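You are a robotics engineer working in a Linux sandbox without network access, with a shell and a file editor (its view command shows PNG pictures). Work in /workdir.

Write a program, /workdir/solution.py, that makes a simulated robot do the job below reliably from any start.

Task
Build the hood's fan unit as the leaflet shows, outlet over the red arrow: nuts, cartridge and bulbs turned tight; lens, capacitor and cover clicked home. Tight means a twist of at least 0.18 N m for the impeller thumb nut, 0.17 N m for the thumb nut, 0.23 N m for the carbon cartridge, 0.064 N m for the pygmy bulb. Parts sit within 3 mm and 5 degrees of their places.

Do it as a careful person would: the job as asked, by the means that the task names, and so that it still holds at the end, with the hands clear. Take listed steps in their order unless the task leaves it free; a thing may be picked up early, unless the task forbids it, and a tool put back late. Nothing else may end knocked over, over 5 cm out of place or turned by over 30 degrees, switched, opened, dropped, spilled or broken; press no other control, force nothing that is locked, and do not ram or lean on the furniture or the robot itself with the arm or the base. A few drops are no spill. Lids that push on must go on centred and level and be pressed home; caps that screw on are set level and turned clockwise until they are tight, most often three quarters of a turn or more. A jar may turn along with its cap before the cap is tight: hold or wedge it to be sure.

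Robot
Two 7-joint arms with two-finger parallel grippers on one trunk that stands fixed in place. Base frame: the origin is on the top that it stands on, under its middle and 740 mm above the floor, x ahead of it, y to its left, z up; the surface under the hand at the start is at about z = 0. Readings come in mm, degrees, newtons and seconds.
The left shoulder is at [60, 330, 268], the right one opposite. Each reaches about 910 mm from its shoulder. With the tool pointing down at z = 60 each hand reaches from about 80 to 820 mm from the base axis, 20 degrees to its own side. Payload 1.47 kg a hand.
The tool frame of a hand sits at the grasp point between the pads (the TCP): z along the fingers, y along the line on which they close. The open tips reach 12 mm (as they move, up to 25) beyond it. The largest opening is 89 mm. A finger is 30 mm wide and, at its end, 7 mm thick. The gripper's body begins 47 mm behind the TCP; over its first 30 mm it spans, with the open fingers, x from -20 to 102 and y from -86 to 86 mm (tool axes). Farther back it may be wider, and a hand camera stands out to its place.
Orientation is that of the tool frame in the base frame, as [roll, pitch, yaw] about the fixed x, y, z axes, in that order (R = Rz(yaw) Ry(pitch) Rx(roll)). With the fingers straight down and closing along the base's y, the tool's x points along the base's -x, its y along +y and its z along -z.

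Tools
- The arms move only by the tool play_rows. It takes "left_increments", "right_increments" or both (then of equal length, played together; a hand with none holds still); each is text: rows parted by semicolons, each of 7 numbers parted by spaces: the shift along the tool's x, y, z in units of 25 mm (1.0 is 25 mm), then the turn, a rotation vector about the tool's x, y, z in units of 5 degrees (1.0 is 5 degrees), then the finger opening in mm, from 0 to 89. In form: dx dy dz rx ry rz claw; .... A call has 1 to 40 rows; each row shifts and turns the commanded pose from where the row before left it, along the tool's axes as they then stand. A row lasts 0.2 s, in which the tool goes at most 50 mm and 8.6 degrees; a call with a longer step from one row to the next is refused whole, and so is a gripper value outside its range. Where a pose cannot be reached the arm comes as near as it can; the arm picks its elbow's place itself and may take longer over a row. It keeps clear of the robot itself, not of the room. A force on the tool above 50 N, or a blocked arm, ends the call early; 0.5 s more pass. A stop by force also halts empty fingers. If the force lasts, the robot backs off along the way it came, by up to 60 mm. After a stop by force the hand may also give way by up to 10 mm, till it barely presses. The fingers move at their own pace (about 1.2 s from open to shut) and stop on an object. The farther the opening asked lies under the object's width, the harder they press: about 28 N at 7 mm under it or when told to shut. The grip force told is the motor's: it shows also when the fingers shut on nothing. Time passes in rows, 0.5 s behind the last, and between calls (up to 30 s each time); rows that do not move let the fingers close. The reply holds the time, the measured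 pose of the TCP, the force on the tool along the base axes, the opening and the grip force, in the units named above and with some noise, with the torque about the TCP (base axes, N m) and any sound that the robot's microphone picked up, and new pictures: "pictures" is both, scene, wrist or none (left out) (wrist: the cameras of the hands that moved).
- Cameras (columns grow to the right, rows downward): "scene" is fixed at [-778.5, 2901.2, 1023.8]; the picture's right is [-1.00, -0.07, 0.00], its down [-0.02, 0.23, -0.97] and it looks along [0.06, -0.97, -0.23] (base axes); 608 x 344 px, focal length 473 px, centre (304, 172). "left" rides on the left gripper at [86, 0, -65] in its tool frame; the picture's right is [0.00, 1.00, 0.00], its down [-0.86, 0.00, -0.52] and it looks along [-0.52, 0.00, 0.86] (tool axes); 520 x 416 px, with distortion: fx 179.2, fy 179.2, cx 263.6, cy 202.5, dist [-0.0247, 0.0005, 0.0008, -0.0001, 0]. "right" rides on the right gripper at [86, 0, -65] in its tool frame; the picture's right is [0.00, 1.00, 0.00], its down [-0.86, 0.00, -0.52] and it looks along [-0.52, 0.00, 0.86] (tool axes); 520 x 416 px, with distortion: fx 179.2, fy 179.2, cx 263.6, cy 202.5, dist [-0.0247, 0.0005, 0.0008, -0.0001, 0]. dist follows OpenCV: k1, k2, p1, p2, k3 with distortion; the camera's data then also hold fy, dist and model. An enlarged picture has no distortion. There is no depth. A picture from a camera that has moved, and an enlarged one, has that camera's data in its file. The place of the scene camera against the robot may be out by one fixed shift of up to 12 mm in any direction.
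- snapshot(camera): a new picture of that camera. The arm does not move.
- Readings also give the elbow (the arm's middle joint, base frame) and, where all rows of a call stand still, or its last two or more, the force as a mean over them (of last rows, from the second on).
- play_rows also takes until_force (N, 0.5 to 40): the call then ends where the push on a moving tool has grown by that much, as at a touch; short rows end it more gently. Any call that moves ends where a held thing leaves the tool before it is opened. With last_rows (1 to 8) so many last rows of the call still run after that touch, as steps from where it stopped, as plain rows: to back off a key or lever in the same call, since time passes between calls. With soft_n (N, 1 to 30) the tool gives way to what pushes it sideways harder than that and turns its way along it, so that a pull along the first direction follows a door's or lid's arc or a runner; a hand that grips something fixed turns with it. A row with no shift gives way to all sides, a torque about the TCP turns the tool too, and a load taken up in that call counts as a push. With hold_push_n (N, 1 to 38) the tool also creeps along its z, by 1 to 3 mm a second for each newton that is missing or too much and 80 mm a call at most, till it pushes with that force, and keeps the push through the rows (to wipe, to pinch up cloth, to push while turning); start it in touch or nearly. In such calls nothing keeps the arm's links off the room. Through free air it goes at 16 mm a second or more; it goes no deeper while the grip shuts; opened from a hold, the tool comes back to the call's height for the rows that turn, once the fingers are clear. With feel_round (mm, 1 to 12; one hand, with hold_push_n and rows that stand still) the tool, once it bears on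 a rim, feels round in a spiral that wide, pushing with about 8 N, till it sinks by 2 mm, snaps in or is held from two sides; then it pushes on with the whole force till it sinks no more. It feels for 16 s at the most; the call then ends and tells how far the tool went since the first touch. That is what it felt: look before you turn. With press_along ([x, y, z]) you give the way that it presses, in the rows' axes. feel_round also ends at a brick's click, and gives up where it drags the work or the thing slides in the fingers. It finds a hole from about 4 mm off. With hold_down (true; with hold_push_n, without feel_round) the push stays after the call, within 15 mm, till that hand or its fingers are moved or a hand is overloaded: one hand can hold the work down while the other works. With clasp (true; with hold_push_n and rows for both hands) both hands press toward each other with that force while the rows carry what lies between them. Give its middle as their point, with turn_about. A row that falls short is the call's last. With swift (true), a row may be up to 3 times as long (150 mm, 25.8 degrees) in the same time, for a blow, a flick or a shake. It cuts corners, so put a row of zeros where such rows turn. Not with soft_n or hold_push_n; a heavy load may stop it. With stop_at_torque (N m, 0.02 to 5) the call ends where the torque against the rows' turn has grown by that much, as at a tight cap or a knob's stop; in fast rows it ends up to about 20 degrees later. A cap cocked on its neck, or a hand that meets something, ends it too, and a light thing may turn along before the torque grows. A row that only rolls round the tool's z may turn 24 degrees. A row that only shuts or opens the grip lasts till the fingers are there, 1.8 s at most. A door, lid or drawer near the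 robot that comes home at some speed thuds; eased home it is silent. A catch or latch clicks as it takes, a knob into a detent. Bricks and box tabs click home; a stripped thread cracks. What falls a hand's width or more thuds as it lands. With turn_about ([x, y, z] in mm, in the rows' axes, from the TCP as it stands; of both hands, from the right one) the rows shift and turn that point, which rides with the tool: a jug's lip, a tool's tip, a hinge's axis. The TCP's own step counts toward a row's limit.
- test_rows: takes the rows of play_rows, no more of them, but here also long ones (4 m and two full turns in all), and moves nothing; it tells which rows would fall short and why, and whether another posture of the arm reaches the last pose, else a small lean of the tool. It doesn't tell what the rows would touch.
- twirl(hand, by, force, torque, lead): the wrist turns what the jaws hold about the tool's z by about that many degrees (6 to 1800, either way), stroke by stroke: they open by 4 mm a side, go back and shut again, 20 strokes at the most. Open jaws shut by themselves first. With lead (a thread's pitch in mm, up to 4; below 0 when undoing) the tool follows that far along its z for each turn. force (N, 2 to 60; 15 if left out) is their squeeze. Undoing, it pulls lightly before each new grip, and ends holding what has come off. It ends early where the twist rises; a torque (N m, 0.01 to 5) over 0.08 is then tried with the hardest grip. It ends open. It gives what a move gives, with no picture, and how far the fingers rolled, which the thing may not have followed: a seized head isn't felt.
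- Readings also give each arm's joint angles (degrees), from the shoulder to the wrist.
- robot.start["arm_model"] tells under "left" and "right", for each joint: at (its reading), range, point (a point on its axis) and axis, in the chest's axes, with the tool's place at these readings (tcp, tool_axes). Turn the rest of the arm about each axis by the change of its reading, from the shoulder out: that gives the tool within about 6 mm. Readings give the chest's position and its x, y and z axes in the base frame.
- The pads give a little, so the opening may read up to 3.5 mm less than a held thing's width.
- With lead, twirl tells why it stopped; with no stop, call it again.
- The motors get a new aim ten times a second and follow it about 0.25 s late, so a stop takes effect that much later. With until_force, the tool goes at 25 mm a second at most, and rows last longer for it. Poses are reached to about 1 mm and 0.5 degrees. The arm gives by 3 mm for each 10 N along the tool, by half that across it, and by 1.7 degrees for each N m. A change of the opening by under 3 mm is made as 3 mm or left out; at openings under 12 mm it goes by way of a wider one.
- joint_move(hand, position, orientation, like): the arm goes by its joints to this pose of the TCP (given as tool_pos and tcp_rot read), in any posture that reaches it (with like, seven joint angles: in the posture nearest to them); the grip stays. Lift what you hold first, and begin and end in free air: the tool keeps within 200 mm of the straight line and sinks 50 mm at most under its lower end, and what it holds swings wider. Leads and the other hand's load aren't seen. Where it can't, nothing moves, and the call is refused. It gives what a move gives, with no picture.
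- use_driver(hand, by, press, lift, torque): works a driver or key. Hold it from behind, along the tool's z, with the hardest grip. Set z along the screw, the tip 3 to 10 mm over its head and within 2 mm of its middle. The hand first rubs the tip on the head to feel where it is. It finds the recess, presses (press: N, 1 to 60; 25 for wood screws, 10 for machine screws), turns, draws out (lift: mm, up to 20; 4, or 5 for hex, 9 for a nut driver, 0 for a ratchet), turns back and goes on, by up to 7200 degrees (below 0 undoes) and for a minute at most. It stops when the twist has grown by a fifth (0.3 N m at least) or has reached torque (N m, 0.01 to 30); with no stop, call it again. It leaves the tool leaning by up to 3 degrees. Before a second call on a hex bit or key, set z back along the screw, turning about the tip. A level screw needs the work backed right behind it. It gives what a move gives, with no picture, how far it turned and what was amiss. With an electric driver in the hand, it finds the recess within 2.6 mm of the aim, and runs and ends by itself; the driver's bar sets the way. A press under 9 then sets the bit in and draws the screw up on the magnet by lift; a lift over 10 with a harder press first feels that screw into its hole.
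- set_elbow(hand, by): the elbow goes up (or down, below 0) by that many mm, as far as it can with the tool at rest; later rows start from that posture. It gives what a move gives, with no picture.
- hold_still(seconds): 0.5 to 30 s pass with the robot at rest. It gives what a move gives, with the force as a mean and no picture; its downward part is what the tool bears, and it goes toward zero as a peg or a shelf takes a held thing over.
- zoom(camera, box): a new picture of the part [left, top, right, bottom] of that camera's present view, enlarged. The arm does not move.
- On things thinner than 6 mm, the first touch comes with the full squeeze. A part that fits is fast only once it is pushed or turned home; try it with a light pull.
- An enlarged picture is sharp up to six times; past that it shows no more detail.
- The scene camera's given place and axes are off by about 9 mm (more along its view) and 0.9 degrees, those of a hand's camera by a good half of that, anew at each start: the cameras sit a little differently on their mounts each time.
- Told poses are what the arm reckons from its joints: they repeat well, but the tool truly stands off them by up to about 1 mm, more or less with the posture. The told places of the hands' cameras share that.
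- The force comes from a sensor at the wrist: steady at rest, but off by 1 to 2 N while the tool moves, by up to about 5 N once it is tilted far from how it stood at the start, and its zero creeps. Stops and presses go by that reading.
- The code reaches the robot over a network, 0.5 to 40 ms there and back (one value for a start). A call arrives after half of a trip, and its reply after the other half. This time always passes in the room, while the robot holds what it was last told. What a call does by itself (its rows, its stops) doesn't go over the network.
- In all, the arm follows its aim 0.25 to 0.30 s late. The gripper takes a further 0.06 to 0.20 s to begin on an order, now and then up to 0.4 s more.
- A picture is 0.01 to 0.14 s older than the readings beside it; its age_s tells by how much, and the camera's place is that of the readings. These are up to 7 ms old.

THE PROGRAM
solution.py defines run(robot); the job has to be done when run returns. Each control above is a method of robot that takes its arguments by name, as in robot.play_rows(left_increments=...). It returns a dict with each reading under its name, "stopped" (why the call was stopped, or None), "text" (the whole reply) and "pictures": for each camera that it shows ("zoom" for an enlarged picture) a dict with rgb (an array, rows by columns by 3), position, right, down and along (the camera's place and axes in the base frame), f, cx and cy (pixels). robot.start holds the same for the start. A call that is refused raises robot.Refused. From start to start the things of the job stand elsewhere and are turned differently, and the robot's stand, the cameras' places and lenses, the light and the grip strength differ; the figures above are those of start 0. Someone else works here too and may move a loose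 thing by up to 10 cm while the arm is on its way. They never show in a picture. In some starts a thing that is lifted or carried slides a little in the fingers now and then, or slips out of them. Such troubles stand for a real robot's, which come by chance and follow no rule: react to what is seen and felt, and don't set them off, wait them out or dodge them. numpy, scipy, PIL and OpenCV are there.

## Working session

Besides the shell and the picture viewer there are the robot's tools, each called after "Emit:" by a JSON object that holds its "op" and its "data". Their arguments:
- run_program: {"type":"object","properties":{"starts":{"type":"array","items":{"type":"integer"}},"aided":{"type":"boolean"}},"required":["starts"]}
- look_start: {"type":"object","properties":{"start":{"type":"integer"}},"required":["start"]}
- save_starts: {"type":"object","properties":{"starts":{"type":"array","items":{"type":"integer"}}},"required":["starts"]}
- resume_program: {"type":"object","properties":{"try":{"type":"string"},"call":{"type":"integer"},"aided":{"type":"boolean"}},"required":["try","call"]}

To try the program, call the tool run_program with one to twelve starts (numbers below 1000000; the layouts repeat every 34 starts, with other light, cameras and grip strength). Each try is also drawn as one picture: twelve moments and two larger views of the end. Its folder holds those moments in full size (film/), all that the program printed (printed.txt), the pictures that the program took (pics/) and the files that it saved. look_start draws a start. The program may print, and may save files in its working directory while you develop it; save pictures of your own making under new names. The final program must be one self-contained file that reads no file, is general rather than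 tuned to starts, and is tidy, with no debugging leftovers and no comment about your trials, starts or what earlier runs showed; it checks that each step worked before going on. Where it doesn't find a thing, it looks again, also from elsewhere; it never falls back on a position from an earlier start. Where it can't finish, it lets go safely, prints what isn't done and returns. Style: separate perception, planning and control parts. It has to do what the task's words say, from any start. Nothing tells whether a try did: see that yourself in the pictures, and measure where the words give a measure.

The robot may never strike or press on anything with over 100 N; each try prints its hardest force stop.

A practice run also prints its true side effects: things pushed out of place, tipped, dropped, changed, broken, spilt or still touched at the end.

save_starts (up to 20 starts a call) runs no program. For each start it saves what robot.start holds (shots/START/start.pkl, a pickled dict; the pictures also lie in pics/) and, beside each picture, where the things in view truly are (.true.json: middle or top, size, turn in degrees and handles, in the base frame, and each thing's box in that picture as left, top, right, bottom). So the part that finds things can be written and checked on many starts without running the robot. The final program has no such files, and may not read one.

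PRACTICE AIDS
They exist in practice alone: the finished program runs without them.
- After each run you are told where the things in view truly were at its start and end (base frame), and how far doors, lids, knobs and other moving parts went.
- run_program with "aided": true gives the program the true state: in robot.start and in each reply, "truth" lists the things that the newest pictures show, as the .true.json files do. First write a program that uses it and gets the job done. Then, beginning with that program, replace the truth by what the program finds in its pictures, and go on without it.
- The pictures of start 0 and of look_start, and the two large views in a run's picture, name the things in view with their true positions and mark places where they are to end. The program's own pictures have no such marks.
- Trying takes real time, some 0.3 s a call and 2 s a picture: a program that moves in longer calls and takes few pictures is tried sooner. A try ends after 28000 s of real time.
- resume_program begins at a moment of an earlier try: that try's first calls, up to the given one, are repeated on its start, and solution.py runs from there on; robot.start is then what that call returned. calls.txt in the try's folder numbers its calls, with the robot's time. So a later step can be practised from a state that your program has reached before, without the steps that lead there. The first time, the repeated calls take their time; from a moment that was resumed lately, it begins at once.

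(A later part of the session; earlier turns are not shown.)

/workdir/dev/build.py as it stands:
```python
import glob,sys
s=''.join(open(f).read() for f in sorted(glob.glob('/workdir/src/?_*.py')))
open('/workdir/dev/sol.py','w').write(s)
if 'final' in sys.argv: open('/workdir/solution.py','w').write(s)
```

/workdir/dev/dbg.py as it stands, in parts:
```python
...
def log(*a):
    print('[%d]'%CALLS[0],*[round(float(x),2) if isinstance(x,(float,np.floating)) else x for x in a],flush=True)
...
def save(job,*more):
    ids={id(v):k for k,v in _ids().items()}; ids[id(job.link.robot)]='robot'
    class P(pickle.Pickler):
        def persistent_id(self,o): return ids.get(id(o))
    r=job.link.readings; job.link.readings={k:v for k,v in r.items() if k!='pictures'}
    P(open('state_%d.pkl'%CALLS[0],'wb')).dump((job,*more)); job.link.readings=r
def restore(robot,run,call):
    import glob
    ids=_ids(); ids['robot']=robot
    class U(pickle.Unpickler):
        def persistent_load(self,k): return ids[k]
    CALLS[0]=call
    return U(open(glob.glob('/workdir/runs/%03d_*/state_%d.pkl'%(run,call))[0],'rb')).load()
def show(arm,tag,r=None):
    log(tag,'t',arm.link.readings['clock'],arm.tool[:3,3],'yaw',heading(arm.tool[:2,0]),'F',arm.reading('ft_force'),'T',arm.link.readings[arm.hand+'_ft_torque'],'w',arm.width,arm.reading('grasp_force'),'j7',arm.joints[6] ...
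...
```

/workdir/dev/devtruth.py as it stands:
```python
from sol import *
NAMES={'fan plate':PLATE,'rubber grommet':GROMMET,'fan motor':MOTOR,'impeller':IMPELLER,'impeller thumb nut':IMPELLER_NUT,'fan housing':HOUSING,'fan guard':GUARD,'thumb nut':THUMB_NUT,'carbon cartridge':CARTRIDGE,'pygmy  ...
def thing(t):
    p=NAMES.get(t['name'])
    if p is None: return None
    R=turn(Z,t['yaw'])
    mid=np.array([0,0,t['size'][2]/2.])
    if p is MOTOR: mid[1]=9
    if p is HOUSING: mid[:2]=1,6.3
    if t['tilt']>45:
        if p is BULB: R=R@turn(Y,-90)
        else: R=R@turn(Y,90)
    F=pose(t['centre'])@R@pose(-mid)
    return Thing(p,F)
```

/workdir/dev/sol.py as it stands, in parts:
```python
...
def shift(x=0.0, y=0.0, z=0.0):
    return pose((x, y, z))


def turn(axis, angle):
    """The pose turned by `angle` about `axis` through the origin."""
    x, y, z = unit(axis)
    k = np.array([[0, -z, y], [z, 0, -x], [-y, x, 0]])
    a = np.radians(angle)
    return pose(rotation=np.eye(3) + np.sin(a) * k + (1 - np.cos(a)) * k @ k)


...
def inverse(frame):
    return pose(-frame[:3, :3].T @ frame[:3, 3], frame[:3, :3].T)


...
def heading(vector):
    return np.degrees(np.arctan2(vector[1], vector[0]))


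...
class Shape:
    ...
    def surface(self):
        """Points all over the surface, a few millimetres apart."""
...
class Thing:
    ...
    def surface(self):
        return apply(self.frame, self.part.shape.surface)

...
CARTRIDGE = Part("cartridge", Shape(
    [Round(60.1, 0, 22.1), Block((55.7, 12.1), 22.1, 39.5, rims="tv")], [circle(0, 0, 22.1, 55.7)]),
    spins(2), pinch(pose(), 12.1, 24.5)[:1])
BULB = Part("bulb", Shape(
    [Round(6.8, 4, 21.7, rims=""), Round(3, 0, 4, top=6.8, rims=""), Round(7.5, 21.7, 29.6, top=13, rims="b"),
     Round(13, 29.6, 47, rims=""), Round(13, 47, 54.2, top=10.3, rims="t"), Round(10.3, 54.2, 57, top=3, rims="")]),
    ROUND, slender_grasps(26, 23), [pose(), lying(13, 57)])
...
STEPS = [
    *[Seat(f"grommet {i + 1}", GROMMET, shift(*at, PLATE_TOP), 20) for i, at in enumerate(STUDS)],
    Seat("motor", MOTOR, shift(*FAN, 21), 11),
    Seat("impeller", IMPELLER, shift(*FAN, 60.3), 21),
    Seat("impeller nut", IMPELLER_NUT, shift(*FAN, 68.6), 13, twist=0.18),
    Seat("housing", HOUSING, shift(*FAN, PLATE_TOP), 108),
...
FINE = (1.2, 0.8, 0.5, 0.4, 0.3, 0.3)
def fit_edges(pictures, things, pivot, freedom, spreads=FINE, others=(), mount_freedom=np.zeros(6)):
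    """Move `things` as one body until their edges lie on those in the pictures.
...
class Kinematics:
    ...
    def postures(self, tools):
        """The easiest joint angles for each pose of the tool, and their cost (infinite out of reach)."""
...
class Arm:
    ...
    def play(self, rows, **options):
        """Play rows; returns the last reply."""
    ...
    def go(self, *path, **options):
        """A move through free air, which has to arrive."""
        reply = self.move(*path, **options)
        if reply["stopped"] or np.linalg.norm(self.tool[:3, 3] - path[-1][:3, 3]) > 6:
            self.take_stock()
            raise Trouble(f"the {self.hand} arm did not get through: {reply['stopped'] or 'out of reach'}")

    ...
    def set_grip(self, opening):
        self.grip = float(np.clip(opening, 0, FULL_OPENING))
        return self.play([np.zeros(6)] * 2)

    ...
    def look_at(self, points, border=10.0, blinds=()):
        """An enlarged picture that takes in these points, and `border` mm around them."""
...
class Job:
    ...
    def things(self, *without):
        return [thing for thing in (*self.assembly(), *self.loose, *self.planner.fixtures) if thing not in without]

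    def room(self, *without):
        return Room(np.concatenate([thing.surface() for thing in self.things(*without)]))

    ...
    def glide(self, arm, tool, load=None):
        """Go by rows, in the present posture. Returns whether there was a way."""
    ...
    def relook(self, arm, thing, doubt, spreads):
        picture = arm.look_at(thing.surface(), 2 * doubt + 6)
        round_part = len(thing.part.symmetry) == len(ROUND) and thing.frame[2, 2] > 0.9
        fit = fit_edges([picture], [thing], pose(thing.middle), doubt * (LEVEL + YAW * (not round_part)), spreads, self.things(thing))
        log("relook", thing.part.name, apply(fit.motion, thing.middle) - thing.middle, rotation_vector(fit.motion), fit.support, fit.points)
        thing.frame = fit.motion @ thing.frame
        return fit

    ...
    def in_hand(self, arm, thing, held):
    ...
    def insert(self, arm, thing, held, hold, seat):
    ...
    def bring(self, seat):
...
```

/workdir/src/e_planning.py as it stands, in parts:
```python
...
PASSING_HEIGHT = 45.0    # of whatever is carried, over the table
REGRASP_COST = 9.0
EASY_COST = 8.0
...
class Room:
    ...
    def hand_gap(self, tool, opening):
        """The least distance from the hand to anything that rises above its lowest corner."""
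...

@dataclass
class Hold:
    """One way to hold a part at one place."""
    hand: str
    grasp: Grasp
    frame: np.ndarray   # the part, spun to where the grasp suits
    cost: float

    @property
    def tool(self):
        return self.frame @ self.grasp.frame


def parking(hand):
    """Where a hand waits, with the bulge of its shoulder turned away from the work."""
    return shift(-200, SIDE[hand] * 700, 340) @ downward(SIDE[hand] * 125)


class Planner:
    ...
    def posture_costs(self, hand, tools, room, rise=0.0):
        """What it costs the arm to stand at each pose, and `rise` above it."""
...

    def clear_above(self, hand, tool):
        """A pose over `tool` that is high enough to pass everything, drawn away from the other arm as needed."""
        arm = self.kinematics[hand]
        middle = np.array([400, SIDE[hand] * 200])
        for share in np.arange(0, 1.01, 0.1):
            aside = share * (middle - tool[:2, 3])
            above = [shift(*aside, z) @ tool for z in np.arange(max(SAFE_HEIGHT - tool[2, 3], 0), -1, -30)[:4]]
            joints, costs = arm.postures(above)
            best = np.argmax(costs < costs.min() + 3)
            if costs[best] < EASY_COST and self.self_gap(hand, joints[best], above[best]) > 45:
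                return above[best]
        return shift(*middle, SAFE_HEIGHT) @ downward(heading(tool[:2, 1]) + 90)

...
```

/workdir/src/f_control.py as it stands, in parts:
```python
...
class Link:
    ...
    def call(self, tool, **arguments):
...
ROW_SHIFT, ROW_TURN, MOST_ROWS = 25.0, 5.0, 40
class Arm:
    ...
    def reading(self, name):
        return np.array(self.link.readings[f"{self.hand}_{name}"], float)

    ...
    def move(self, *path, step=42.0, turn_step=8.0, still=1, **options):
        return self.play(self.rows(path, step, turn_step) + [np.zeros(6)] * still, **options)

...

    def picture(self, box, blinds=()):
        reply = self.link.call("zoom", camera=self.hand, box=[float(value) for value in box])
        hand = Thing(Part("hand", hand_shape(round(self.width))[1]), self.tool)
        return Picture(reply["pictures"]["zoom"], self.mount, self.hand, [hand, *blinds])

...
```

Emit:
{"op": "resume_program", "data": {"try": "017_start16", "call": 179}}

```text
start 16: the program ran to its end; ended at 432 s after 7 calls; force stops 0; side effects: none; picture: runs/018_start16/film.png
truly, at the start (base frame, mm): fan plate middle [344.0, -10.0, 60.0], turned -90.0 degrees; rubber grommet middle [336.0, 261.0, 5.0], turned -156.0 degrees; rubber grommet middle [274.0, 233.0, 5.0], turned -170.0 degrees; fan motor middle [119.0, 104.0, 30.0], turned 158.0 degrees; impeller middle [235.0, 472.0, 18.0], turned -174.0 degrees; fan housing middle [484.0, 450.0, 45.0], turned 74.0 degrees; fan guard middle [249.0, -288.0, 11.0], turned -20.0 degrees; impeller thumb nut middle [172.0, 217.0, 14.0], turned 71.0 degrees; thumb nut middle [309.0, -429.0, 9.0], turned -105.0 degrees; thumb nut middle [181.0, -14.0, 9.0], turned 68.0 degrees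; carbon cartridge middle [484.0, -255.0, 20.0], turned -90.0 degrees; pygmy bulb middle [453.0, 209.0, 13.0], turned -164.0 degrees; pygmy bulb middle [645.0, 225.0, 13.0], turned -135.0 degrees; lamp lens middle [488.0, -450.0, 25.0], turned -149.0 degrees; capacitor middle [503.0, -153.0, 12.0], turned 151.0 degrees; terminal cover middle [511.0, -17.0, 11.0], turned -81.0 degrees
truly, at the end (base frame, mm): fan plate middle [344.0, -10.0, 60.0], turned -90.0 degrees; rubber grommet middle [408.0, 35.0, 17.0], turned -65.0 degrees; fan motor middle [368.0, 27.0, 51.0], turned 151.0 degrees; impeller middle [372.0, 35.0, 78.0], turned 91.0 degrees; fan housing middle [484.0, 450.0, 45.0], turned 74.0 degrees; fan guard middle [249.0, -288.0, 11.0], turned -20.0 degrees; impeller thumb nut middle [372.0, 35.0, 82.0], turned 2.0 degrees; thumb nut middle [309.0, -429.0, 9.0], turned -105.0 degrees; thumb nut middle [181.0, -14.0, 9.0], turned 68.0 degrees; carbon cartridge middle [484.0, -255.0, 20.0], turned -90.0 degrees; pygmy bulb middle [453.0, 209.0, 13.0], turned -164.0 degrees; lamp lens middle [488.0, -450.0, 25.0], turned -149.0 degrees; capacitor middle [503.0, -153.0, 12.0], turned 151.0 degrees; terminal cover middle [511.0, -17.0, 11.0], turned -81.0 degrees; bulb holder middle [521.0, 80.0, 10.0], turned -90.0 degrees; leaflet middle [662.0, -50.0, 133.0], turned -92.0 degrees
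[180] height 70.51 0.97
[181] twirl t 382.8 [371.8  36.5 110.5] yaw -16.1 F [0.4 0.  0.5] T [0.01, 0.07, 0.01] w 38.2 0.0 j7 70.3 fingers rolled: 720.0 strokes: 6
[182] height 69.21 0.96
[183] twirl t 420.4 [372.1  36.4 111.1] yaw 17.1 F [0.7 0.  0.7] T [0.01, 0.12, 0.01] w 37.8 0.1 j7 38.7 fingers rolled: 373.0 strokes: 5 stopped: the twist at the wrist rose to the torque asked for
[184] height 68.27 0.97
[185] twirl t 432.4 [372.9  36.2 111. ] yaw 8.2 F [0.4 0.3 0.4] T [-0.04, 0.07, 0.01] w 37.8 0.0 j7 47.3 fingers rolled: 1.0 strokes: 2 stopped: the twist at the wrist rose to the torque asked for
[186] height 68.03 0.96
```

```bash
cd /workdir && cat > solution.py <<'E'
import sys,time; sys.path.insert(0,'/workdir/dev')
from dbg import *
def run(robot):
    job,arm,th,hold,tool=restore(robot,17,172); job.link.readings=robot.start
    def h():
        p=arm.look_at(th.surface(),12); f=sol.fit_edges([p],[th],th.frame,[.3,.3,3,0,0,0],(3,2,1.5,*FINE),job.things(th)); th.frame=f.motion@th.frame; log('height',th.frame[:3,3],f.support)
    def roll(a,rate,dz=0,**k):
        n=int(np.ceil(abs(a)/rate))
        return arm.play([np.r_[0,0,dz/n/25,0,0,a/n/5]]*n,**k)
    h(); t0=time.time()
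    for i in range(12):
        r=roll(200 if i else 180,23.5,0,stop_at_torque=0.06); show(arm,'roll',r)
        if r['stopped']: break
        arm.set_grip(25.2+9); 
        if i%3==2: h()
        r=roll(-200,23.5); arm.go(shift(z=-0.55)@arm.aim,still=0) if i%2 else 0
        arm.set_grip(25.2-9); show(arm,'regrip')
    log('real',time.time()-t0)
    for i in range(30):
        r=roll(3,3); show(arm,'fine',r)
    h()
E
```

```text
(no output)
```

Emit:
{"op": "resume_program", "data": {"try": "017_start16", "call": 172}}

```text
start 16: the program ran to its end; ended at 361 s after 85 calls; force stops 0; side effects: fu hub nut is still touched; picture: runs/019_start16/film.png
truly, at the start (base frame, mm): fan plate middle [344.0, -10.0, 60.0], turned -90.0 degrees; rubber grommet middle [336.0, 261.0, 5.0], turned -156.0 degrees; rubber grommet middle [274.0, 233.0, 5.0], turned -170.0 degrees; fan motor middle [119.0, 104.0, 30.0], turned 158.0 degrees; impeller middle [235.0, 472.0, 18.0], turned -174.0 degrees; fan housing middle [484.0, 450.0, 45.0], turned 74.0 degrees; fan guard middle [249.0, -288.0, 11.0], turned -20.0 degrees; impeller thumb nut middle [172.0, 217.0, 14.0], turned 71.0 degrees; thumb nut middle [309.0, -429.0, 9.0], turned -105.0 degrees; thumb nut middle [181.0, -14.0, 9.0], turned 68.0 degrees; carbon cartridge middle [484.0, -255.0, 20.0], turned -90.0 degrees; pygmy bulb middle [453.0, 209.0, 13.0], turned -164.0 degrees; pygmy bulb middle [645.0, 225.0, 13.0], turned -135.0 degrees; lamp lens middle [488.0, -450.0, 25.0], turned -149.0 degrees; capacitor middle [503.0, -153.0, 12.0], turned 151.0 degrees; terminal cover middle [511.0, -17.0, 11.0], turned -81.0 degrees
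truly, at the end (base frame, mm): fan plate middle [344.0, -10.0, 60.0], turned -90.0 degrees; rubber grommet middle [409.0, 35.0, 17.0], turned -64.0 degrees; fan motor middle [367.0, 28.0, 52.0], turned 149.0 degrees; impeller middle [373.0, 36.0, 78.0], turned 89.0 degrees; fan housing middle [484.0, 450.0, 45.0], turned 74.0 degrees; fan guard middle [249.0, -288.0, 11.0], turned -20.0 degrees; impeller thumb nut middle [372.0, 36.0, 82.0], turned -12.0 degrees; thumb nut middle [309.0, -429.0, 9.0], turned -105.0 degrees; thumb nut middle [181.0, -14.0, 9.0], turned 68.0 degrees; carbon cartridge middle [484.0, -255.0, 20.0], turned -90.0 degrees; pygmy bulb middle [453.0, 209.0, 13.0], turned -164.0 degrees; pygmy bulb middle [645.0, 225.0, 13.0], turned -135.0 degrees; lamp lens middle [488.0, -450.0, 25.0], turned -149.0 degrees; capacitor middle [503.0, -153.0, 12.0], turned 151.0 degrees; terminal cover middle [511.0, -17.0, 11.0], turned -81.0 degrees; bulb holder middle [521.0, 80.0, 10.0], turned -90.0 degrees
40.0, -240.0]
[243] fine t 350.6 [373.   35.  109.5] yaw -29.1 F [ 0.2 -2.5  0.8] T [-0.07, 0.08, 0.32] w 25.7 27.3 j7 47.5 right joints allow a turn about the tool's z of: [130.0, -250.0]
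[244] fine t 351.3 [373.   34.9 109.6] yaw -32.1 F [ 0.5 -2.4  0.8] T [-0.03, 0.1, 0.37] w 25.7 27.1 j7 50.1 right joints allow a turn about the tool's z of: [130.0, -250.0]
[245] fine t 352.1 [372.7  35.1 109.7] yaw -35.2 F [ 0.3 -2.6  0.6] T [-0.12, 0.03, 0.4] w 25.4 27.7 j7 52.6 right joints allow a turn about the tool's z of: [130.0, -250.0]
[246] fine t 352.9 [372.8  34.8 109.7] yaw -37.8 F [ 0.2 -1.7  0.5] T [-0.19, 0.12, 0.43] w 25.4 27.2 j7 54.8 right joints allow a turn about the tool's z of: [120.0, -260.0]
[247] fine t 353.7 [373.1  34.8 109.8] yaw -40.9 F [ 0.9 -2.8  0.5] T [-0.14, 0.11, 0.46] w 25.7 27.7 j7 57.8 right joints allow a turn about the tool's z of: [120.0, -260.0]
[248] fine t 354.4 [373.   34.8 109.8] yaw -44.0 F [ 0.  -2.5  0.7] T [-0.13, 0.07, 0.38] w 25.7 27.6 j7 60.4 right joints allow a turn about the tool's z of: [120.0, -260.0]
[249] fine t 355.2 [372.8  34.9 109.9] yaw -47.2 F [-0.8 -3.4  2.7] T [-0.07, 0.07, 0.34] w 25.7 27.6 j7 63.4 right joints allow a turn about the tool's z of: [120.0, -260.0]
[250] fine t 356.1 [372.8  34.7 109.8] yaw -50.1 F [-1.9 -2.9  3.4] T [-0.16, 0.15, 0.22] w 25.7 26.9 j7 65.8 right joints allow a turn about the tool's z of: [110.0, -270.0]
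[251] fine t 356.9 [373.1  34.9 109.9] yaw -53.0 F [-0.8 -3.1  1.5] T [-0.15, 0.22, 0.36] w 25.4 27.3 j7 68.6 right joints allow a turn about the tool's z of: [110.0, -270.0]
[252] fine t 357.7 [372.8  35.1 110. ] yaw -55.9 F [-2.6 -4.1  4.3] T [-0.18, 0.18, 0.42] w 25.4 27.6 j7 71.3 right joints allow a turn about the tool's z of: [110.0, -270.0]
[253] fine t 358.5 [373.2  35.1 110.1] yaw -58.9 F [-0.1 -3.7  3.1] T [-0.11, 0.21, 0.45] w 25.4 27.3 j7 74.1 right joints allow a turn about the tool's z of: [100.0, -280.0]
[254] fine t 359.3 [372.6  35.  110. ] yaw -61.9 F [-0.2 -3.   2.4] T [-0.09, 0.13, 0.4] w 25.7 28.0 j7 76.9 right joints allow a turn about the tool's z of: [100.0, -280.0]
[255] fine t 360.1 [372.8  34.9 110. ] yaw -64.7 F [-2.6 -2.9  3.8] T [-0.12, 0.16, 0.36] w 25.7 27.5 j7 78.9 right joints allow a turn about the tool's z of: [100.0, -280.0]
[256] fine t 360.8 [372.9  35.3 110.2] yaw -68.0 F [-2.  -3.3  3.7] T [-0.13, 0.15, 0.32] w 25.7 26.8 j7 82.1 right joints allow a turn about the tool's z of: [90.0, -290.0]
[257] height [372.8   36.02  69.24] 0.9
```

```bash
cd /workdir && sed 's/right joints allow a turn about the tool.s z of//' runs/019_start16/printed.txt | cut -c1-260
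```

```text
[173] height [372.32  35.4   73.67] 0.97
[174] roll t 242.5 [371.8  35.7 111.3] yaw -168.2 F [-2.4 -0.9 -1.4] T [-0.2, 0.11, 0.03] w 25.7 22.4 j7 175.4 right hand out of reach, approached as far as the arm can: row 7 (row 7: the arm would meet the robot's body; short by 0.0 mm and 4.0 degrees) : [0.0
[177] regrip t 247.4 [372.9  35.7 111.7] yaw 32.0 F [ 0.5 -0.6  0.5] T [0.01, 0.01, 0.03] w 25.7 22.0 j7 -6.0
[178] roll t 249.9 [372.1  36.3 111.2] yaw -168.2 F [-2.1  1.2  0.8] T [0.1, 0.23, 0.03] w 25.7 27.3 j7 175.3 : [0.0, -360.0]
[182] regrip t 255.8 [372.4  35.3 111.1] yaw 31.5 F [0.  0.2 0.4] T [0.01, 0.04, 0.01] w 25.7 22.2 j7 -5.7
[183] roll t 260.1 [372.4  35.  110.6] yaw -168.0 F [-0.3  0.8 -1.6] T [0.05, 0.06, 0.01] w 25.7 22.5 j7 175.1 : [0.0, -360.0]
[185] height [372.51  35.05  72.54] 0.9
[187] regrip t 266.2 [372.7  35.3 110.8] yaw 31.8 F [0.1 0.3 0.7] T [-0.02, 0.02, 0.02] w 26.1 22.9 j7 -6.1
[188] roll t 268.7 [372.   36.1 110.3] yaw -168.2 F [-3.  -0.2  0.4] T [-0.08, 0.12, 0.03] w 26.1 22.2 j7 175.5 : [0.0, -360.0]
[192] regrip t 274.4 [372.8  35.7 111.3] yaw 31.7 F [0.3 0.1 0.6] T [0.0, 0.05, 0.01] w 26.1 23.1 j7 -5.9
[193] roll t 278.0 [372.3  36.2 111.1] yaw -168.5 F [-2.5 -1.8  1. ] T [-0.04, 0.1, 0.04] w 26.1 22.7 j7 175.8 : [0.0, -360.0]
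[196] regrip t 283.1 [372.8  35.5 111. ] yaw 31.5 F [0.4 0.  0.6] T [-0.02, 0.06, 0.01] w 26.1 22.2 j7 -5.6
[197] roll t 285.9 [372.6  35.6 110.6] yaw -168.2 F [-1.3 -0.4  0.4] T [-0.06, 0.07, 0.02] w 26.1 22.2 j7 175.3 : [0.0, -360.0]
[199] height [372.68  35.48  71.12] 0.87
[202] regrip t 292.6 [372.7  35.6 110.6] yaw 31.6 F [-0.1  0.6  0.7] T [-0.06, 0.01, 0.0] w 26.1 26.9 j7 -5.6
[203] roll t 296.2 [372.1  35.8 110.1] yaw -168.5 F [-0.7 -1.4  0.8] T [-0.07, 0.13, 0.04] w 26.1 28.3 j7 175.6 : [0.0, -360.0]
[206] regrip t 301.3 [372.5  35.5 110.1] yaw 31.7 F [ 0.7 -0.3  0.8] T [-0.06, 0.07, 0.01] w 25.7 22.3 j7 -5.7
[207] roll t 304.1 [372.2  35.9 109.9] yaw -168.2 F [-2.3 -0.4  0.6] T [-0.13, 0.12, 0.04] w 25.7 22.0 j7 175.3 : [0.0, -360.0]
[211] regrip t 310.2 [372.4  35.9 109.6] yaw 31.5 F [-0.4  0.9  0.6] T [-0.01, 0.06, 0.01] w 25.7 23.1 j7 -5.7
[212] roll t 313.1 [372.   35.6 108.7] yaw -168.4 F [-0.9  0.3  0.7] T [0.07, 0.16, 0.02] w 25.7 22.6 j7 175.4 : [0.0, -360.0]
[214] height [372.84  35.64  69.2 ] 0.91
[216] regrip t 319.0 [372.5  35.5 109.6] yaw 31.8 F [0.  0.4 0.7] T [0.0, 0.02, 0.01] w 25.7 27.4 j7 -5.8
[217] roll t 322.2 [372.6  36.2 109.2] yaw -168.3 F [-1.8  0.4  0.6] T [0.07, 0.21, 0.01] w 25.7 27.1 j7 175.4 : [0.0, -360.0]
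[221] regrip t 328.3 [372.7  35.3 109.8] yaw 31.7 F [-0.5  1.2  0.9] T [-0.03, 0.06, 0.02] w 25.4 22.4 j7 -6.0
[222] roll t 330.7 [372.   35.7 109.3] yaw -168.0 F [-0.1 -1.6  0.7] T [-0.02, 0.2, 0.05] w 25.4 22.1 j7 175.2 : [0.0, -360.0]
[225] regrip t 335.8 [373.   35.7 109.2] yaw 31.7 F [-0.1  1.   0.8] T [-0.06, 0.09, 0.05] w 25.7 22.3 j7 -6.0
[226] roll t 336.7 [372.3  35.8 109.4] yaw 21.3 F [-2.3  0.7  1.3] T [-0.01, 0.1, -0.08] w 25.7 21.9 j7 3.3 : [180.0, -200.0] stopped in row 2 (right hand): the torque grew by the amount asked; the commanded pose is now the measured one
[226] real 168.37
[227] fine t 338.0 [372.9  35.7 109.6] yaw 18.4 F [0.1 0.9 0.9] T [-0.01, 0.05, 0.07] w 25.7 27.6 j7 5.7 : [180.0, -200.0]
[228] fine t 338.8 [372.8  35.8 109.5] yaw 15.6 F [0.7 0.6 0.9] T [-0.05, 0.1, 0.13] w 25.7 27.5 j7 8.3 : [180.0, -200.0]
[229] fine t 339.6 [372.7  35.9 109.5] yaw 12.6 F [0.8 0.2 0.8] T [-0.04, 0.1, 0.12] w 25.7 27.5 j7 11.0 : [180.0, -200.0]
[230] fine t 340.4 [372.5  35.8 109.5] yaw 9.6 F [-0.2 -0.4  1. ] T [-0.02, 0.08, 0.16] w 25.7 27.6 j7 13.7 : [170.0, -210.0]
[231] fine t 341.1 [372.2  35.7 109.3] yaw 6.5 F [-0.9 -0.7  0.9] T [0.01, 0.18, 0.16] w 25.7 27.4 j7 16.5 : [170.0, -210.0]
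[232] fine t 341.9 [372.4  35.8 109.3] yaw 3.9 F [-2.5 -0.9  2.3] T [-0.09, 0.12, 0.22] w 25.7 27.8 j7 18.8 : [170.0, -210.0]
[233] fine t 342.7 [372.3  35.7 109.3] yaw 0.9 F [-2.4 -1.8  2.3] T [-0.1, 0.23, 0.31] w 25.7 27.3 j7 21.4 : [160.0, -220.0]
[234] fine t 343.5 [372.4  35.8 109.3] yaw -1.9 F [-2.  -1.3  2.1] T [-0.08, 0.08, 0.25] w 25.7 27.4 j7 24.0 : [160.0, -220.0]
[235] fine t 344.2 [372.5  35.6 109.3] yaw -5.0 F [-2.  -1.3  1.4] T [-0.13, 0.1, 0.35] w 25.4 27.4 j7 26.6 : [160.0, -220.0]
[236] fine t 345.0 [372.7  35.7 109.4] yaw -7.9 F [-1.7 -1.6  1.9] T [-0.06, 0.12, 0.38] w 25.4 27.7 j7 28.7 : [150.0, -230.0]
[237] fine t 345.8 [372.5  35.5 109.4] yaw -10.9 F [ 0.  -0.6  0.8] T [-0.06, 0.11, 0.39] w 25.4 27.4 j7 31.4 : [150.0, -230.0]
[238] fine t 346.6 [372.6  35.4 109.4] yaw -13.9 F [-0.1 -1.   0.8] T [0.0, 0.08, 0.43] w 25.4 27.4 j7 34.0 : [150.0, -230.0]
[239] fine t 347.4 [372.6  35.3 109.4] yaw -16.6 F [ 0.2 -1.1  1.2] T [-0.01, 0.09, 0.47] w 25.7 27.3 j7 36.5 : [150.0, -230.0]
[240] fine t 348.2 [372.8  35.1 109.4] yaw -19.7 F [1.2 0.  0.6] T [-0.02, 0.09, 0.51] w 25.7 27.4 j7 39.0 : [140.0, -240.0]
[241] fine t 349.0 [372.6  35.2 109.4] yaw -22.9 F [ 0.3 -0.5  0.7] T [-0.04, 0.08, 0.4] w 25.7 27.2 j7 41.9 : [140.0, -240.0]
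[242] fine t 349.8 [373.1  34.9 109.4] yaw -26.0 F [ 0.5 -1.4  0.4] T [0.0, 0.07, 0.37] w 25.7 27.4 j7 44.7 : [140.0, -240.0]
[243] fine t 350.6 [373.   35.  109.5] yaw -29.1 F [ 0.2 -2.5  0.8] T [-0.07, 0.08, 0.32] w 25.7 27.3 j7 47.5 : [130.0, -250.0]
[244] fine t 351.3 [373.   34.9 109.6] yaw -32.1 F [ 0.5 -2.4  0.8] T [-0.03, 0.1, 0.37] w 25.7 27.1 j7 50.1 : [130.0, -250.0]
[245] fine t 352.1 [372.7  35.1 109.7] yaw -35.2 F [ 0.3 -2.6  0.6] T [-0.12, 0.03, 0.4] w 25.4 27.7 j7 52.6 : [130.0, -250.0]
[246] fine t 352.9 [372.8  34.8 109.7] yaw -37.8 F [ 0.2 -1.7  0.5] T [-0.19, 0.12, 0.43] w 25.4 27.2 j7 54.8 : [120.0, -260.0]
[247] fine t 353.7 [373.1  34.8 109.8] yaw -40.9 F [ 0.9 -2.8  0.5] T [-0.14, 0.11, 0.46] w 25.7 27.7 j7 57.8 : [120.0, -260.0]
[248] fine t 354.4 [373.   34.8 109.8] yaw -44.0 F [ 0.  -2.5  0.7] T [-0.13, 0.07, 0.38] w 25.7 27.6 j7 60.4 : [120.0, -260.0]
[249] fine t 355.2 [372.8  34.9 109.9] yaw -47.2 F [-0.8 -3.4  2.7] T [-0.07, 0.07, 0.34] w 25.7 27.6 j7 63.4 : [120.0, -260.0]
[250] fine t 356.1 [372.8  34.7 109.8] yaw -50.1 F [-1.9 -2.9  3.4] T [-0.16, 0.15, 0.22] w 25.7 26.9 j7 65.8 : [110.0, -270.0]
[251] fine t 356.9 [373.1  34.9 109.9] yaw -53.0 F [-0.8 -3.1  1.5] T [-0.15, 0.22, 0.36] w 25.4 27.3 j7 68.6 : [110.0, -270.0]
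[252] fine t 357.7 [372.8  35.1 110. ] yaw -55.9 F [-2.6 -4.1  4.3] T [-0.18, 0.18, 0.42] w 25.4 27.6 j7 71.3 : [110.0, -270.0]
[253] fine t 358.5 [373.2  35.1 110.1] yaw -58.9 F [-0.1 -3.7  3.1] T [-0.11, 0.21, 0.45] w 25.4 27.3 j7 74.1 : [100.0, -280.0]
[254] fine t 359.3 [372.6  35.  110. ] yaw -61.9 F [-0.2 -3.   2.4] T [-0.09, 0.13, 0.4] w 25.7 28.0 j7 76.9 : [100.0, -280.0]
[255] fine t 360.1 [372.8  34.9 110. ] yaw -64.7 F [-2.6 -2.9  3.8] T [-0.12, 0.16, 0.36] w 25.7 27.5 j7 78.9 : [100.0, -280.0]
[256] fine t 360.8 [372.9  35.3 110.2] yaw -68.0 F [-2.  -3.3  3.7] T [-0.13, 0.15, 0.32] w 25.7 26.8 j7 82.1 : [90.0, -290.0]
[257] height [372.8   36.02  69.24] 0.9
```

```bash
cd /workdir && python - <<'E'
s=open('src/e_planning.py').read()
new='''    def sweeps(self, part, frame, room):
        """For each hand, the widest swing through which it can turn a part from above."""
        grasp, rolls, found = part.grasps[0], np.arange(-150, 151, 10), []
        for hand, arm in self.kinematics.items():
            tools = [frame @ turn(Z, yaw) @ grasp.frame for yaw in range(0, 360, 30)]
            joints, costs = arm.postures(tools)
            best = np.argmin(costs + np.abs(joints[:, 6]) / 100)
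            middle = tools[best] @ turn(Z, -joints[best, 6])
            tools = [middle @ turn(Z, roll) for roll in rolls]
            costs = self.posture_costs(hand, tools, room, 40)
            clear = [cost < 2 * EASY_COST and room.hand_gap(tool, grasp.width + SLACK) > 3 for tool, cost in zip(tools, costs)]
            runs = [[i for i, _ in run] for free, run in itertools.groupby(enumerate(clear), lambda pair: pair[1]) if free]
            if runs:
                run = max(runs, key=len)
                found.append(Sweep(hand, middle, rolls[run[0]], rolls[run[-1]], np.mean(costs[run]) + 60 / len(run)))
        return sorted(found, key=lambda sweep: sweep.cost)

'''
s=s.replace("    def clear_above(",new+"    def clear_above(")
s=s.replace('''def parking(hand):''','''@dataclass
class Sweep:
    """A hand over a screwed part, and the rolls about its own z between which it is free."""
    hand: str
    tool: np.ndarray
    first: float
    last: float
    cost: float

    def roll(self, tool):
        return heading((inverse(self.tool) @ tool)[:2, 0])


def parking(hand):''')
s=s.replace("REGRASP_COST =","SLACK = 9.0              # by how much the fingers open to go round a screwed part\nREGRASP_COST =")
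open('src/e_planning.py','w').write(s)
s=open('src/f_control.py').read()
s=s.replace('''    def picture(self, box''','''    def roll(self, angle, advance=0.0, rate=23.5, **options):
        """Turn about the tool's z, going along it by `advance` half way."""
        count = int(abs(angle) / rate) + 1
        rows = [np.r_[0, 0, 0, 0, 0, angle / count / ROW_TURN]] * count
        if advance:
            rows.insert(count // 2, np.r_[0, 0, advance / ROW_SHIFT, 0, 0, 0])
        reply = self.play(rows, **options)
        if reply["stopped"]:
            self.aim = self.tool
        return reply

    def picture(self, box''')
open('src/f_control.py','w').write(s)
E
python dev/build.py; cat > solution.py <<'E'
import sys,time; sys.path.insert(0,'/workdir/dev')
from dbg import *
def tq(arm,n=4):
    r=arm.play([np.zeros(6)]*n); return r
def screw(job,arm,th,seat,tool):
    goal=job.plate.frame@seat.frame; g=seat.part.grasps[0]
    sw=[s for s in job.planner.sweeps(seat.part,goal,job.room(th))]; log([(s.hand,s.first,s.last,s.cost) for s in sw])
    sw=[s for s in sw if s.hand==arm.hand][0]
    def h():
        p=arm.look_at(th.surface(),12); f=sol.fit_edges([p],[th],th.frame,[.3,.3,3,0,0,0],(3,2,1.5,*FINE),job.things(th)); th.frame=f.motion@th.frame; log('height',th.frame[:3,3]-goal[:3,3],f.support); return th.frame[2,3]-goal[2,3]
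    z=h(); total=0
    if arm.aim[2,2]>-0.99:
        arm.set_grip(g.opening); arm.go(shift(z=60)@arm.aim); job.glide(arm,shift(z=z+40)@sw.tool@turn(Z,sw.first)); arm.go(shift(z=z)@sw.tool@turn(Z,sw.first),step=10); arm.set_grip(g.width-9)
    for i in range(30):
        a0=sw.roll(arm.aim); a=sw.last-a0
        if a>5:
            r=arm.roll(a,stop_at_torque=0.06,rate=23.5 if seat.part is not BULB else 8); total+=sw.roll(arm.tool)-a0; show(arm,'roll %d'%total,r)
            if seat.part is CARTRIDGE: th.frame=th.frame@turn(Z,a0-sw.roll(arm.tool))
            if r['stopped']: break
        arm.set_grip(g.width+9); z=h()
        back=sw.first-sw.last if seat.part is not CARTRIDGE else -180
        arm.roll(back); arm.go(shift(z=z)@sw.tool@turn(Z,sw.last+back),still=0)
        arm.set_grip(g.width-9)
    save(job,arm,th)
    for i in range(14):
        r=arm.play([np.r_[0,0,0,0,0,0.6]]+[np.zeros(6)]*4); show(arm,'fine',r)
        if arm.reading('ft_torque')[2]>1.6*seat.twist: break
    for i in range(3): show(arm,'still',job.link.call('hold_still',seconds=1))
    arm.set_grip(g.width+9); h()
    for i in range(3): show(arm,'free',job.link.call('hold_still',seconds=1))
def run(robot):
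    job,arm,th,hold,tool=restore(robot,17,172); CALLS[0]=186; job.link.readings=robot.start
    arm.aim=arm.tool; arm.grip=38
    arm.go(shift(z=60)@arm.aim,step=20); job.loose.remove(th); job.mounted[STEPS[5]]=STEPS[5].frame
    for seat in STEPS[6:]:
        save(job)
        arm,th,hold,tool=job.bring(seat); save(job,arm,th,hold,tool)
        if seat.twist: screw(job,arm,th,seat,tool)
        else:
            if seat.clicks:
                for f in (8,12,18,25,32):
                    r=arm.move(shift(z=tool[2,3]-12-arm.tool[2,3])@arm.aim,step=2,until_force=f,still=0); show(arm,'click %d %.1f'%(f,arm.tool[2,3]-tool[2,3]),r)
                    if 'click' in r['text']: break
                job.in_hand(arm,th,inverse(tool)@job.plate.frame@seat.frame)
            arm.set_grip(hold.grasp.opening)
        arm.go(shift(z=60)@arm.aim,step=20)
        job.relook(arm,th,1.5,FINE)
        job.loose.remove(th); job.mounted[seat]=seat.frame
    save(job)
E
```

```text
(no output)
```

Emit:
{"op": "resume_program", "data": {"try": "018_start16", "call": 186}}

```text
start 16: the program crashed; ended at 878 s after 295 calls; force stops 0; side effects: fu bulb0 is still touched; picture: runs/020_start16/film.png
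truly, at the start (base frame, mm): fan plate middle [344.0, -10.0, 60.0], turned -90.0 degrees; rubber grommet middle [336.0, 261.0, 5.0], turned -156.0 degrees; rubber grommet middle [274.0, 233.0, 5.0], turned -170.0 degrees; fan motor middle [119.0, 104.0, 30.0], turned 158.0 degrees; impeller middle [235.0, 472.0, 18.0], turned -174.0 degrees; fan housing middle [484.0, 450.0, 45.0], turned 74.0 degrees; fan guard middle [249.0, -288.0, 11.0], turned -20.0 degrees; impeller thumb nut middle [172.0, 217.0, 14.0], turned 71.0 degrees; thumb nut middle [309.0, -429.0, 9.0], turned -105.0 degrees; thumb nut middle [181.0, -14.0, 9.0], turned 68.0 degrees; carbon cartridge middle [484.0, -255.0, 20.0], turned -90.0 degrees; pygmy bulb middle [453.0, 209.0, 13.0], turned -164.0 degrees; pygmy bulb middle [645.0, 225.0, 13.0], turned -135.0 degrees; lamp lens middle [488.0, -450.0, 25.0], turned -149.0 degrees; capacitor middle [503.0, -153.0, 12.0], turned 151.0 degrees; terminal cover middle [511.0, -17.0, 11.0], turned -81.0 degrees
truly, at the end (base frame, mm): fan plate middle [344.0, -10.0, 60.0], turned -90.0 degrees; fan motor middle [367.0, 27.0, 51.0], turned 151.0 degrees; impeller middle [372.0, 35.0, 78.0], turned 91.0 degrees; fan housing middle [379.0, 34.0, 57.0], turned -90.0 degrees; fan guard middle [372.0, 35.0, 113.0], turned -90.0 degrees; thumb nut middle [372.0, 124.0, 119.0], turned 35.0 degrees; carbon cartridge middle [372.0, 35.0, 126.0], turned 151.0 degrees; pygmy bulb middle [336.0, -122.0, 53.0], turned -109.0 degrees; lamp lens middle [488.0, -450.0, 25.0], turned -149.0 degrees; capacitor middle [503.0, -153.0, 12.0], turned 151.0 degrees; terminal cover middle [511.0, -17.0, 11.0], turned -81.0 degrees; bulb holder middle [521.0,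 80.0, 10.0], turned -90.0 degrees; leaflet middle [662.0, -50.0, 133.0], turned -92.0 degrees; large flame cap middle [344.0, -565.0, 5.0], turned -90.0 degrees
 commanded pose now lies on the row's line, as far along as the tool got [ 0.73 -0.05  6.75] [ 0.1  5.  -0.8] [-0.35 -0.35 -0.68]
[439] in hand [-0.06 -0.18 -1.48] [ 0.19  0.7  -0.25] 1.0 43
[439] part above seat [-0.43 -0.08  7.89]
[439] [('right', np.int64(-90), np.int64(40), np.float64(4.28650446203974)), ('left', np.int64(-10), np.int64(120), np.float64(4.289115262456762))]
[440] height [0.28 0.16 7.99] 1.0
[447] roll 129 t 821.8 [ 337.2 -121.9   82.3] yaw 177.7 F [ 4.   0.1 -0.9] T [-0.04, -0.04, 0.01] w 26.1 27.4 j7 -86.4 left joints allow a turn about the tool's z of: [90.0, -290.0]
[449] height [0.54 0.82 6.81] 0.76
[453] roll 259 t 832.0 [ 337.9 -122.1   82.8] yaw 177.9 F [ 5.4  1.7 -1.2] T [-0.25, -0.24, 0.0] w 25.7 22.2 j7 -86.4 left joints allow a turn about the tool's z of: [90.0, -290.0]
[455] height [0.79 1.09 5.71] 0.9
[459] roll 388 t 842.3 [ 337.7 -122.2   81.6] yaw 178.0 F [ 8.7  2.9 -0.6] T [-0.24, -0.28, -0.04] w 26.1 27.5 j7 -86.2 left joints allow a turn about the tool's z of: [90.0, -290.0]
[461] height [0.92 1.1  4.51] 0.93
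[465] roll 518 t 852.2 [ 338.2 -122.2   81. ] yaw 177.4 F [13.3  2.5  0.8] T [0.04, -0.3, -0.01] w 26.1 22.9 j7 -86.8 left joints allow a turn about the tool's z of: [90.0, -290.0]
[467] height [1.04 1.17 3.89] 0.94
[471] roll 648 t 862.6 [ 338.  -122.1   80.1] yaw 177.7 F [13.8  4.5  3.3] T [-0.13, -0.33, -0.04] w 25.7 28.0 j7 -86.5 left joints allow a turn about the tool's z of: [90.0, -290.0]
[473] height [1.08 1.17 3.7 ] 0.95
[477] roll 777 t 873.1 [ 339.1 -122.2   79.2] yaw 178.3 F [18.8  1.4 -0.5] T [-0.08, -0.52, -0.01] w 26.1 27.2 j7 -86.2 left joints allow a turn about the tool's z of: [90.0, -290.0]
[479] height [1.01 1.02 3.63] 0.94
Traceback (most recent call last):
  File "solution.py", line 38, in run
    if seat.twist: screw(job,arm,th,seat,tool)
                   ~~~~~^^^^^^^^^^^^^^^^^^^^^^
  File "solution.py", line 22, in screw
    arm.roll(back); arm.go(shift(z=z)@sw.tool@turn(Z,sw.last+back),still=0)
                    ~~~~~~^^^^^^^^^^^^^^^^^^^^^^^^^^^^^^^^^^^^^^^^^^^^^^^^^
  File "/workdir/dev/sol.py", line 1052, in go
    raise Trouble(f"the {self.hand} arm did not get through: {reply['stopped'] or 'out of reach'}")
sol.Trouble: the left arm did not get through: out of reach
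```

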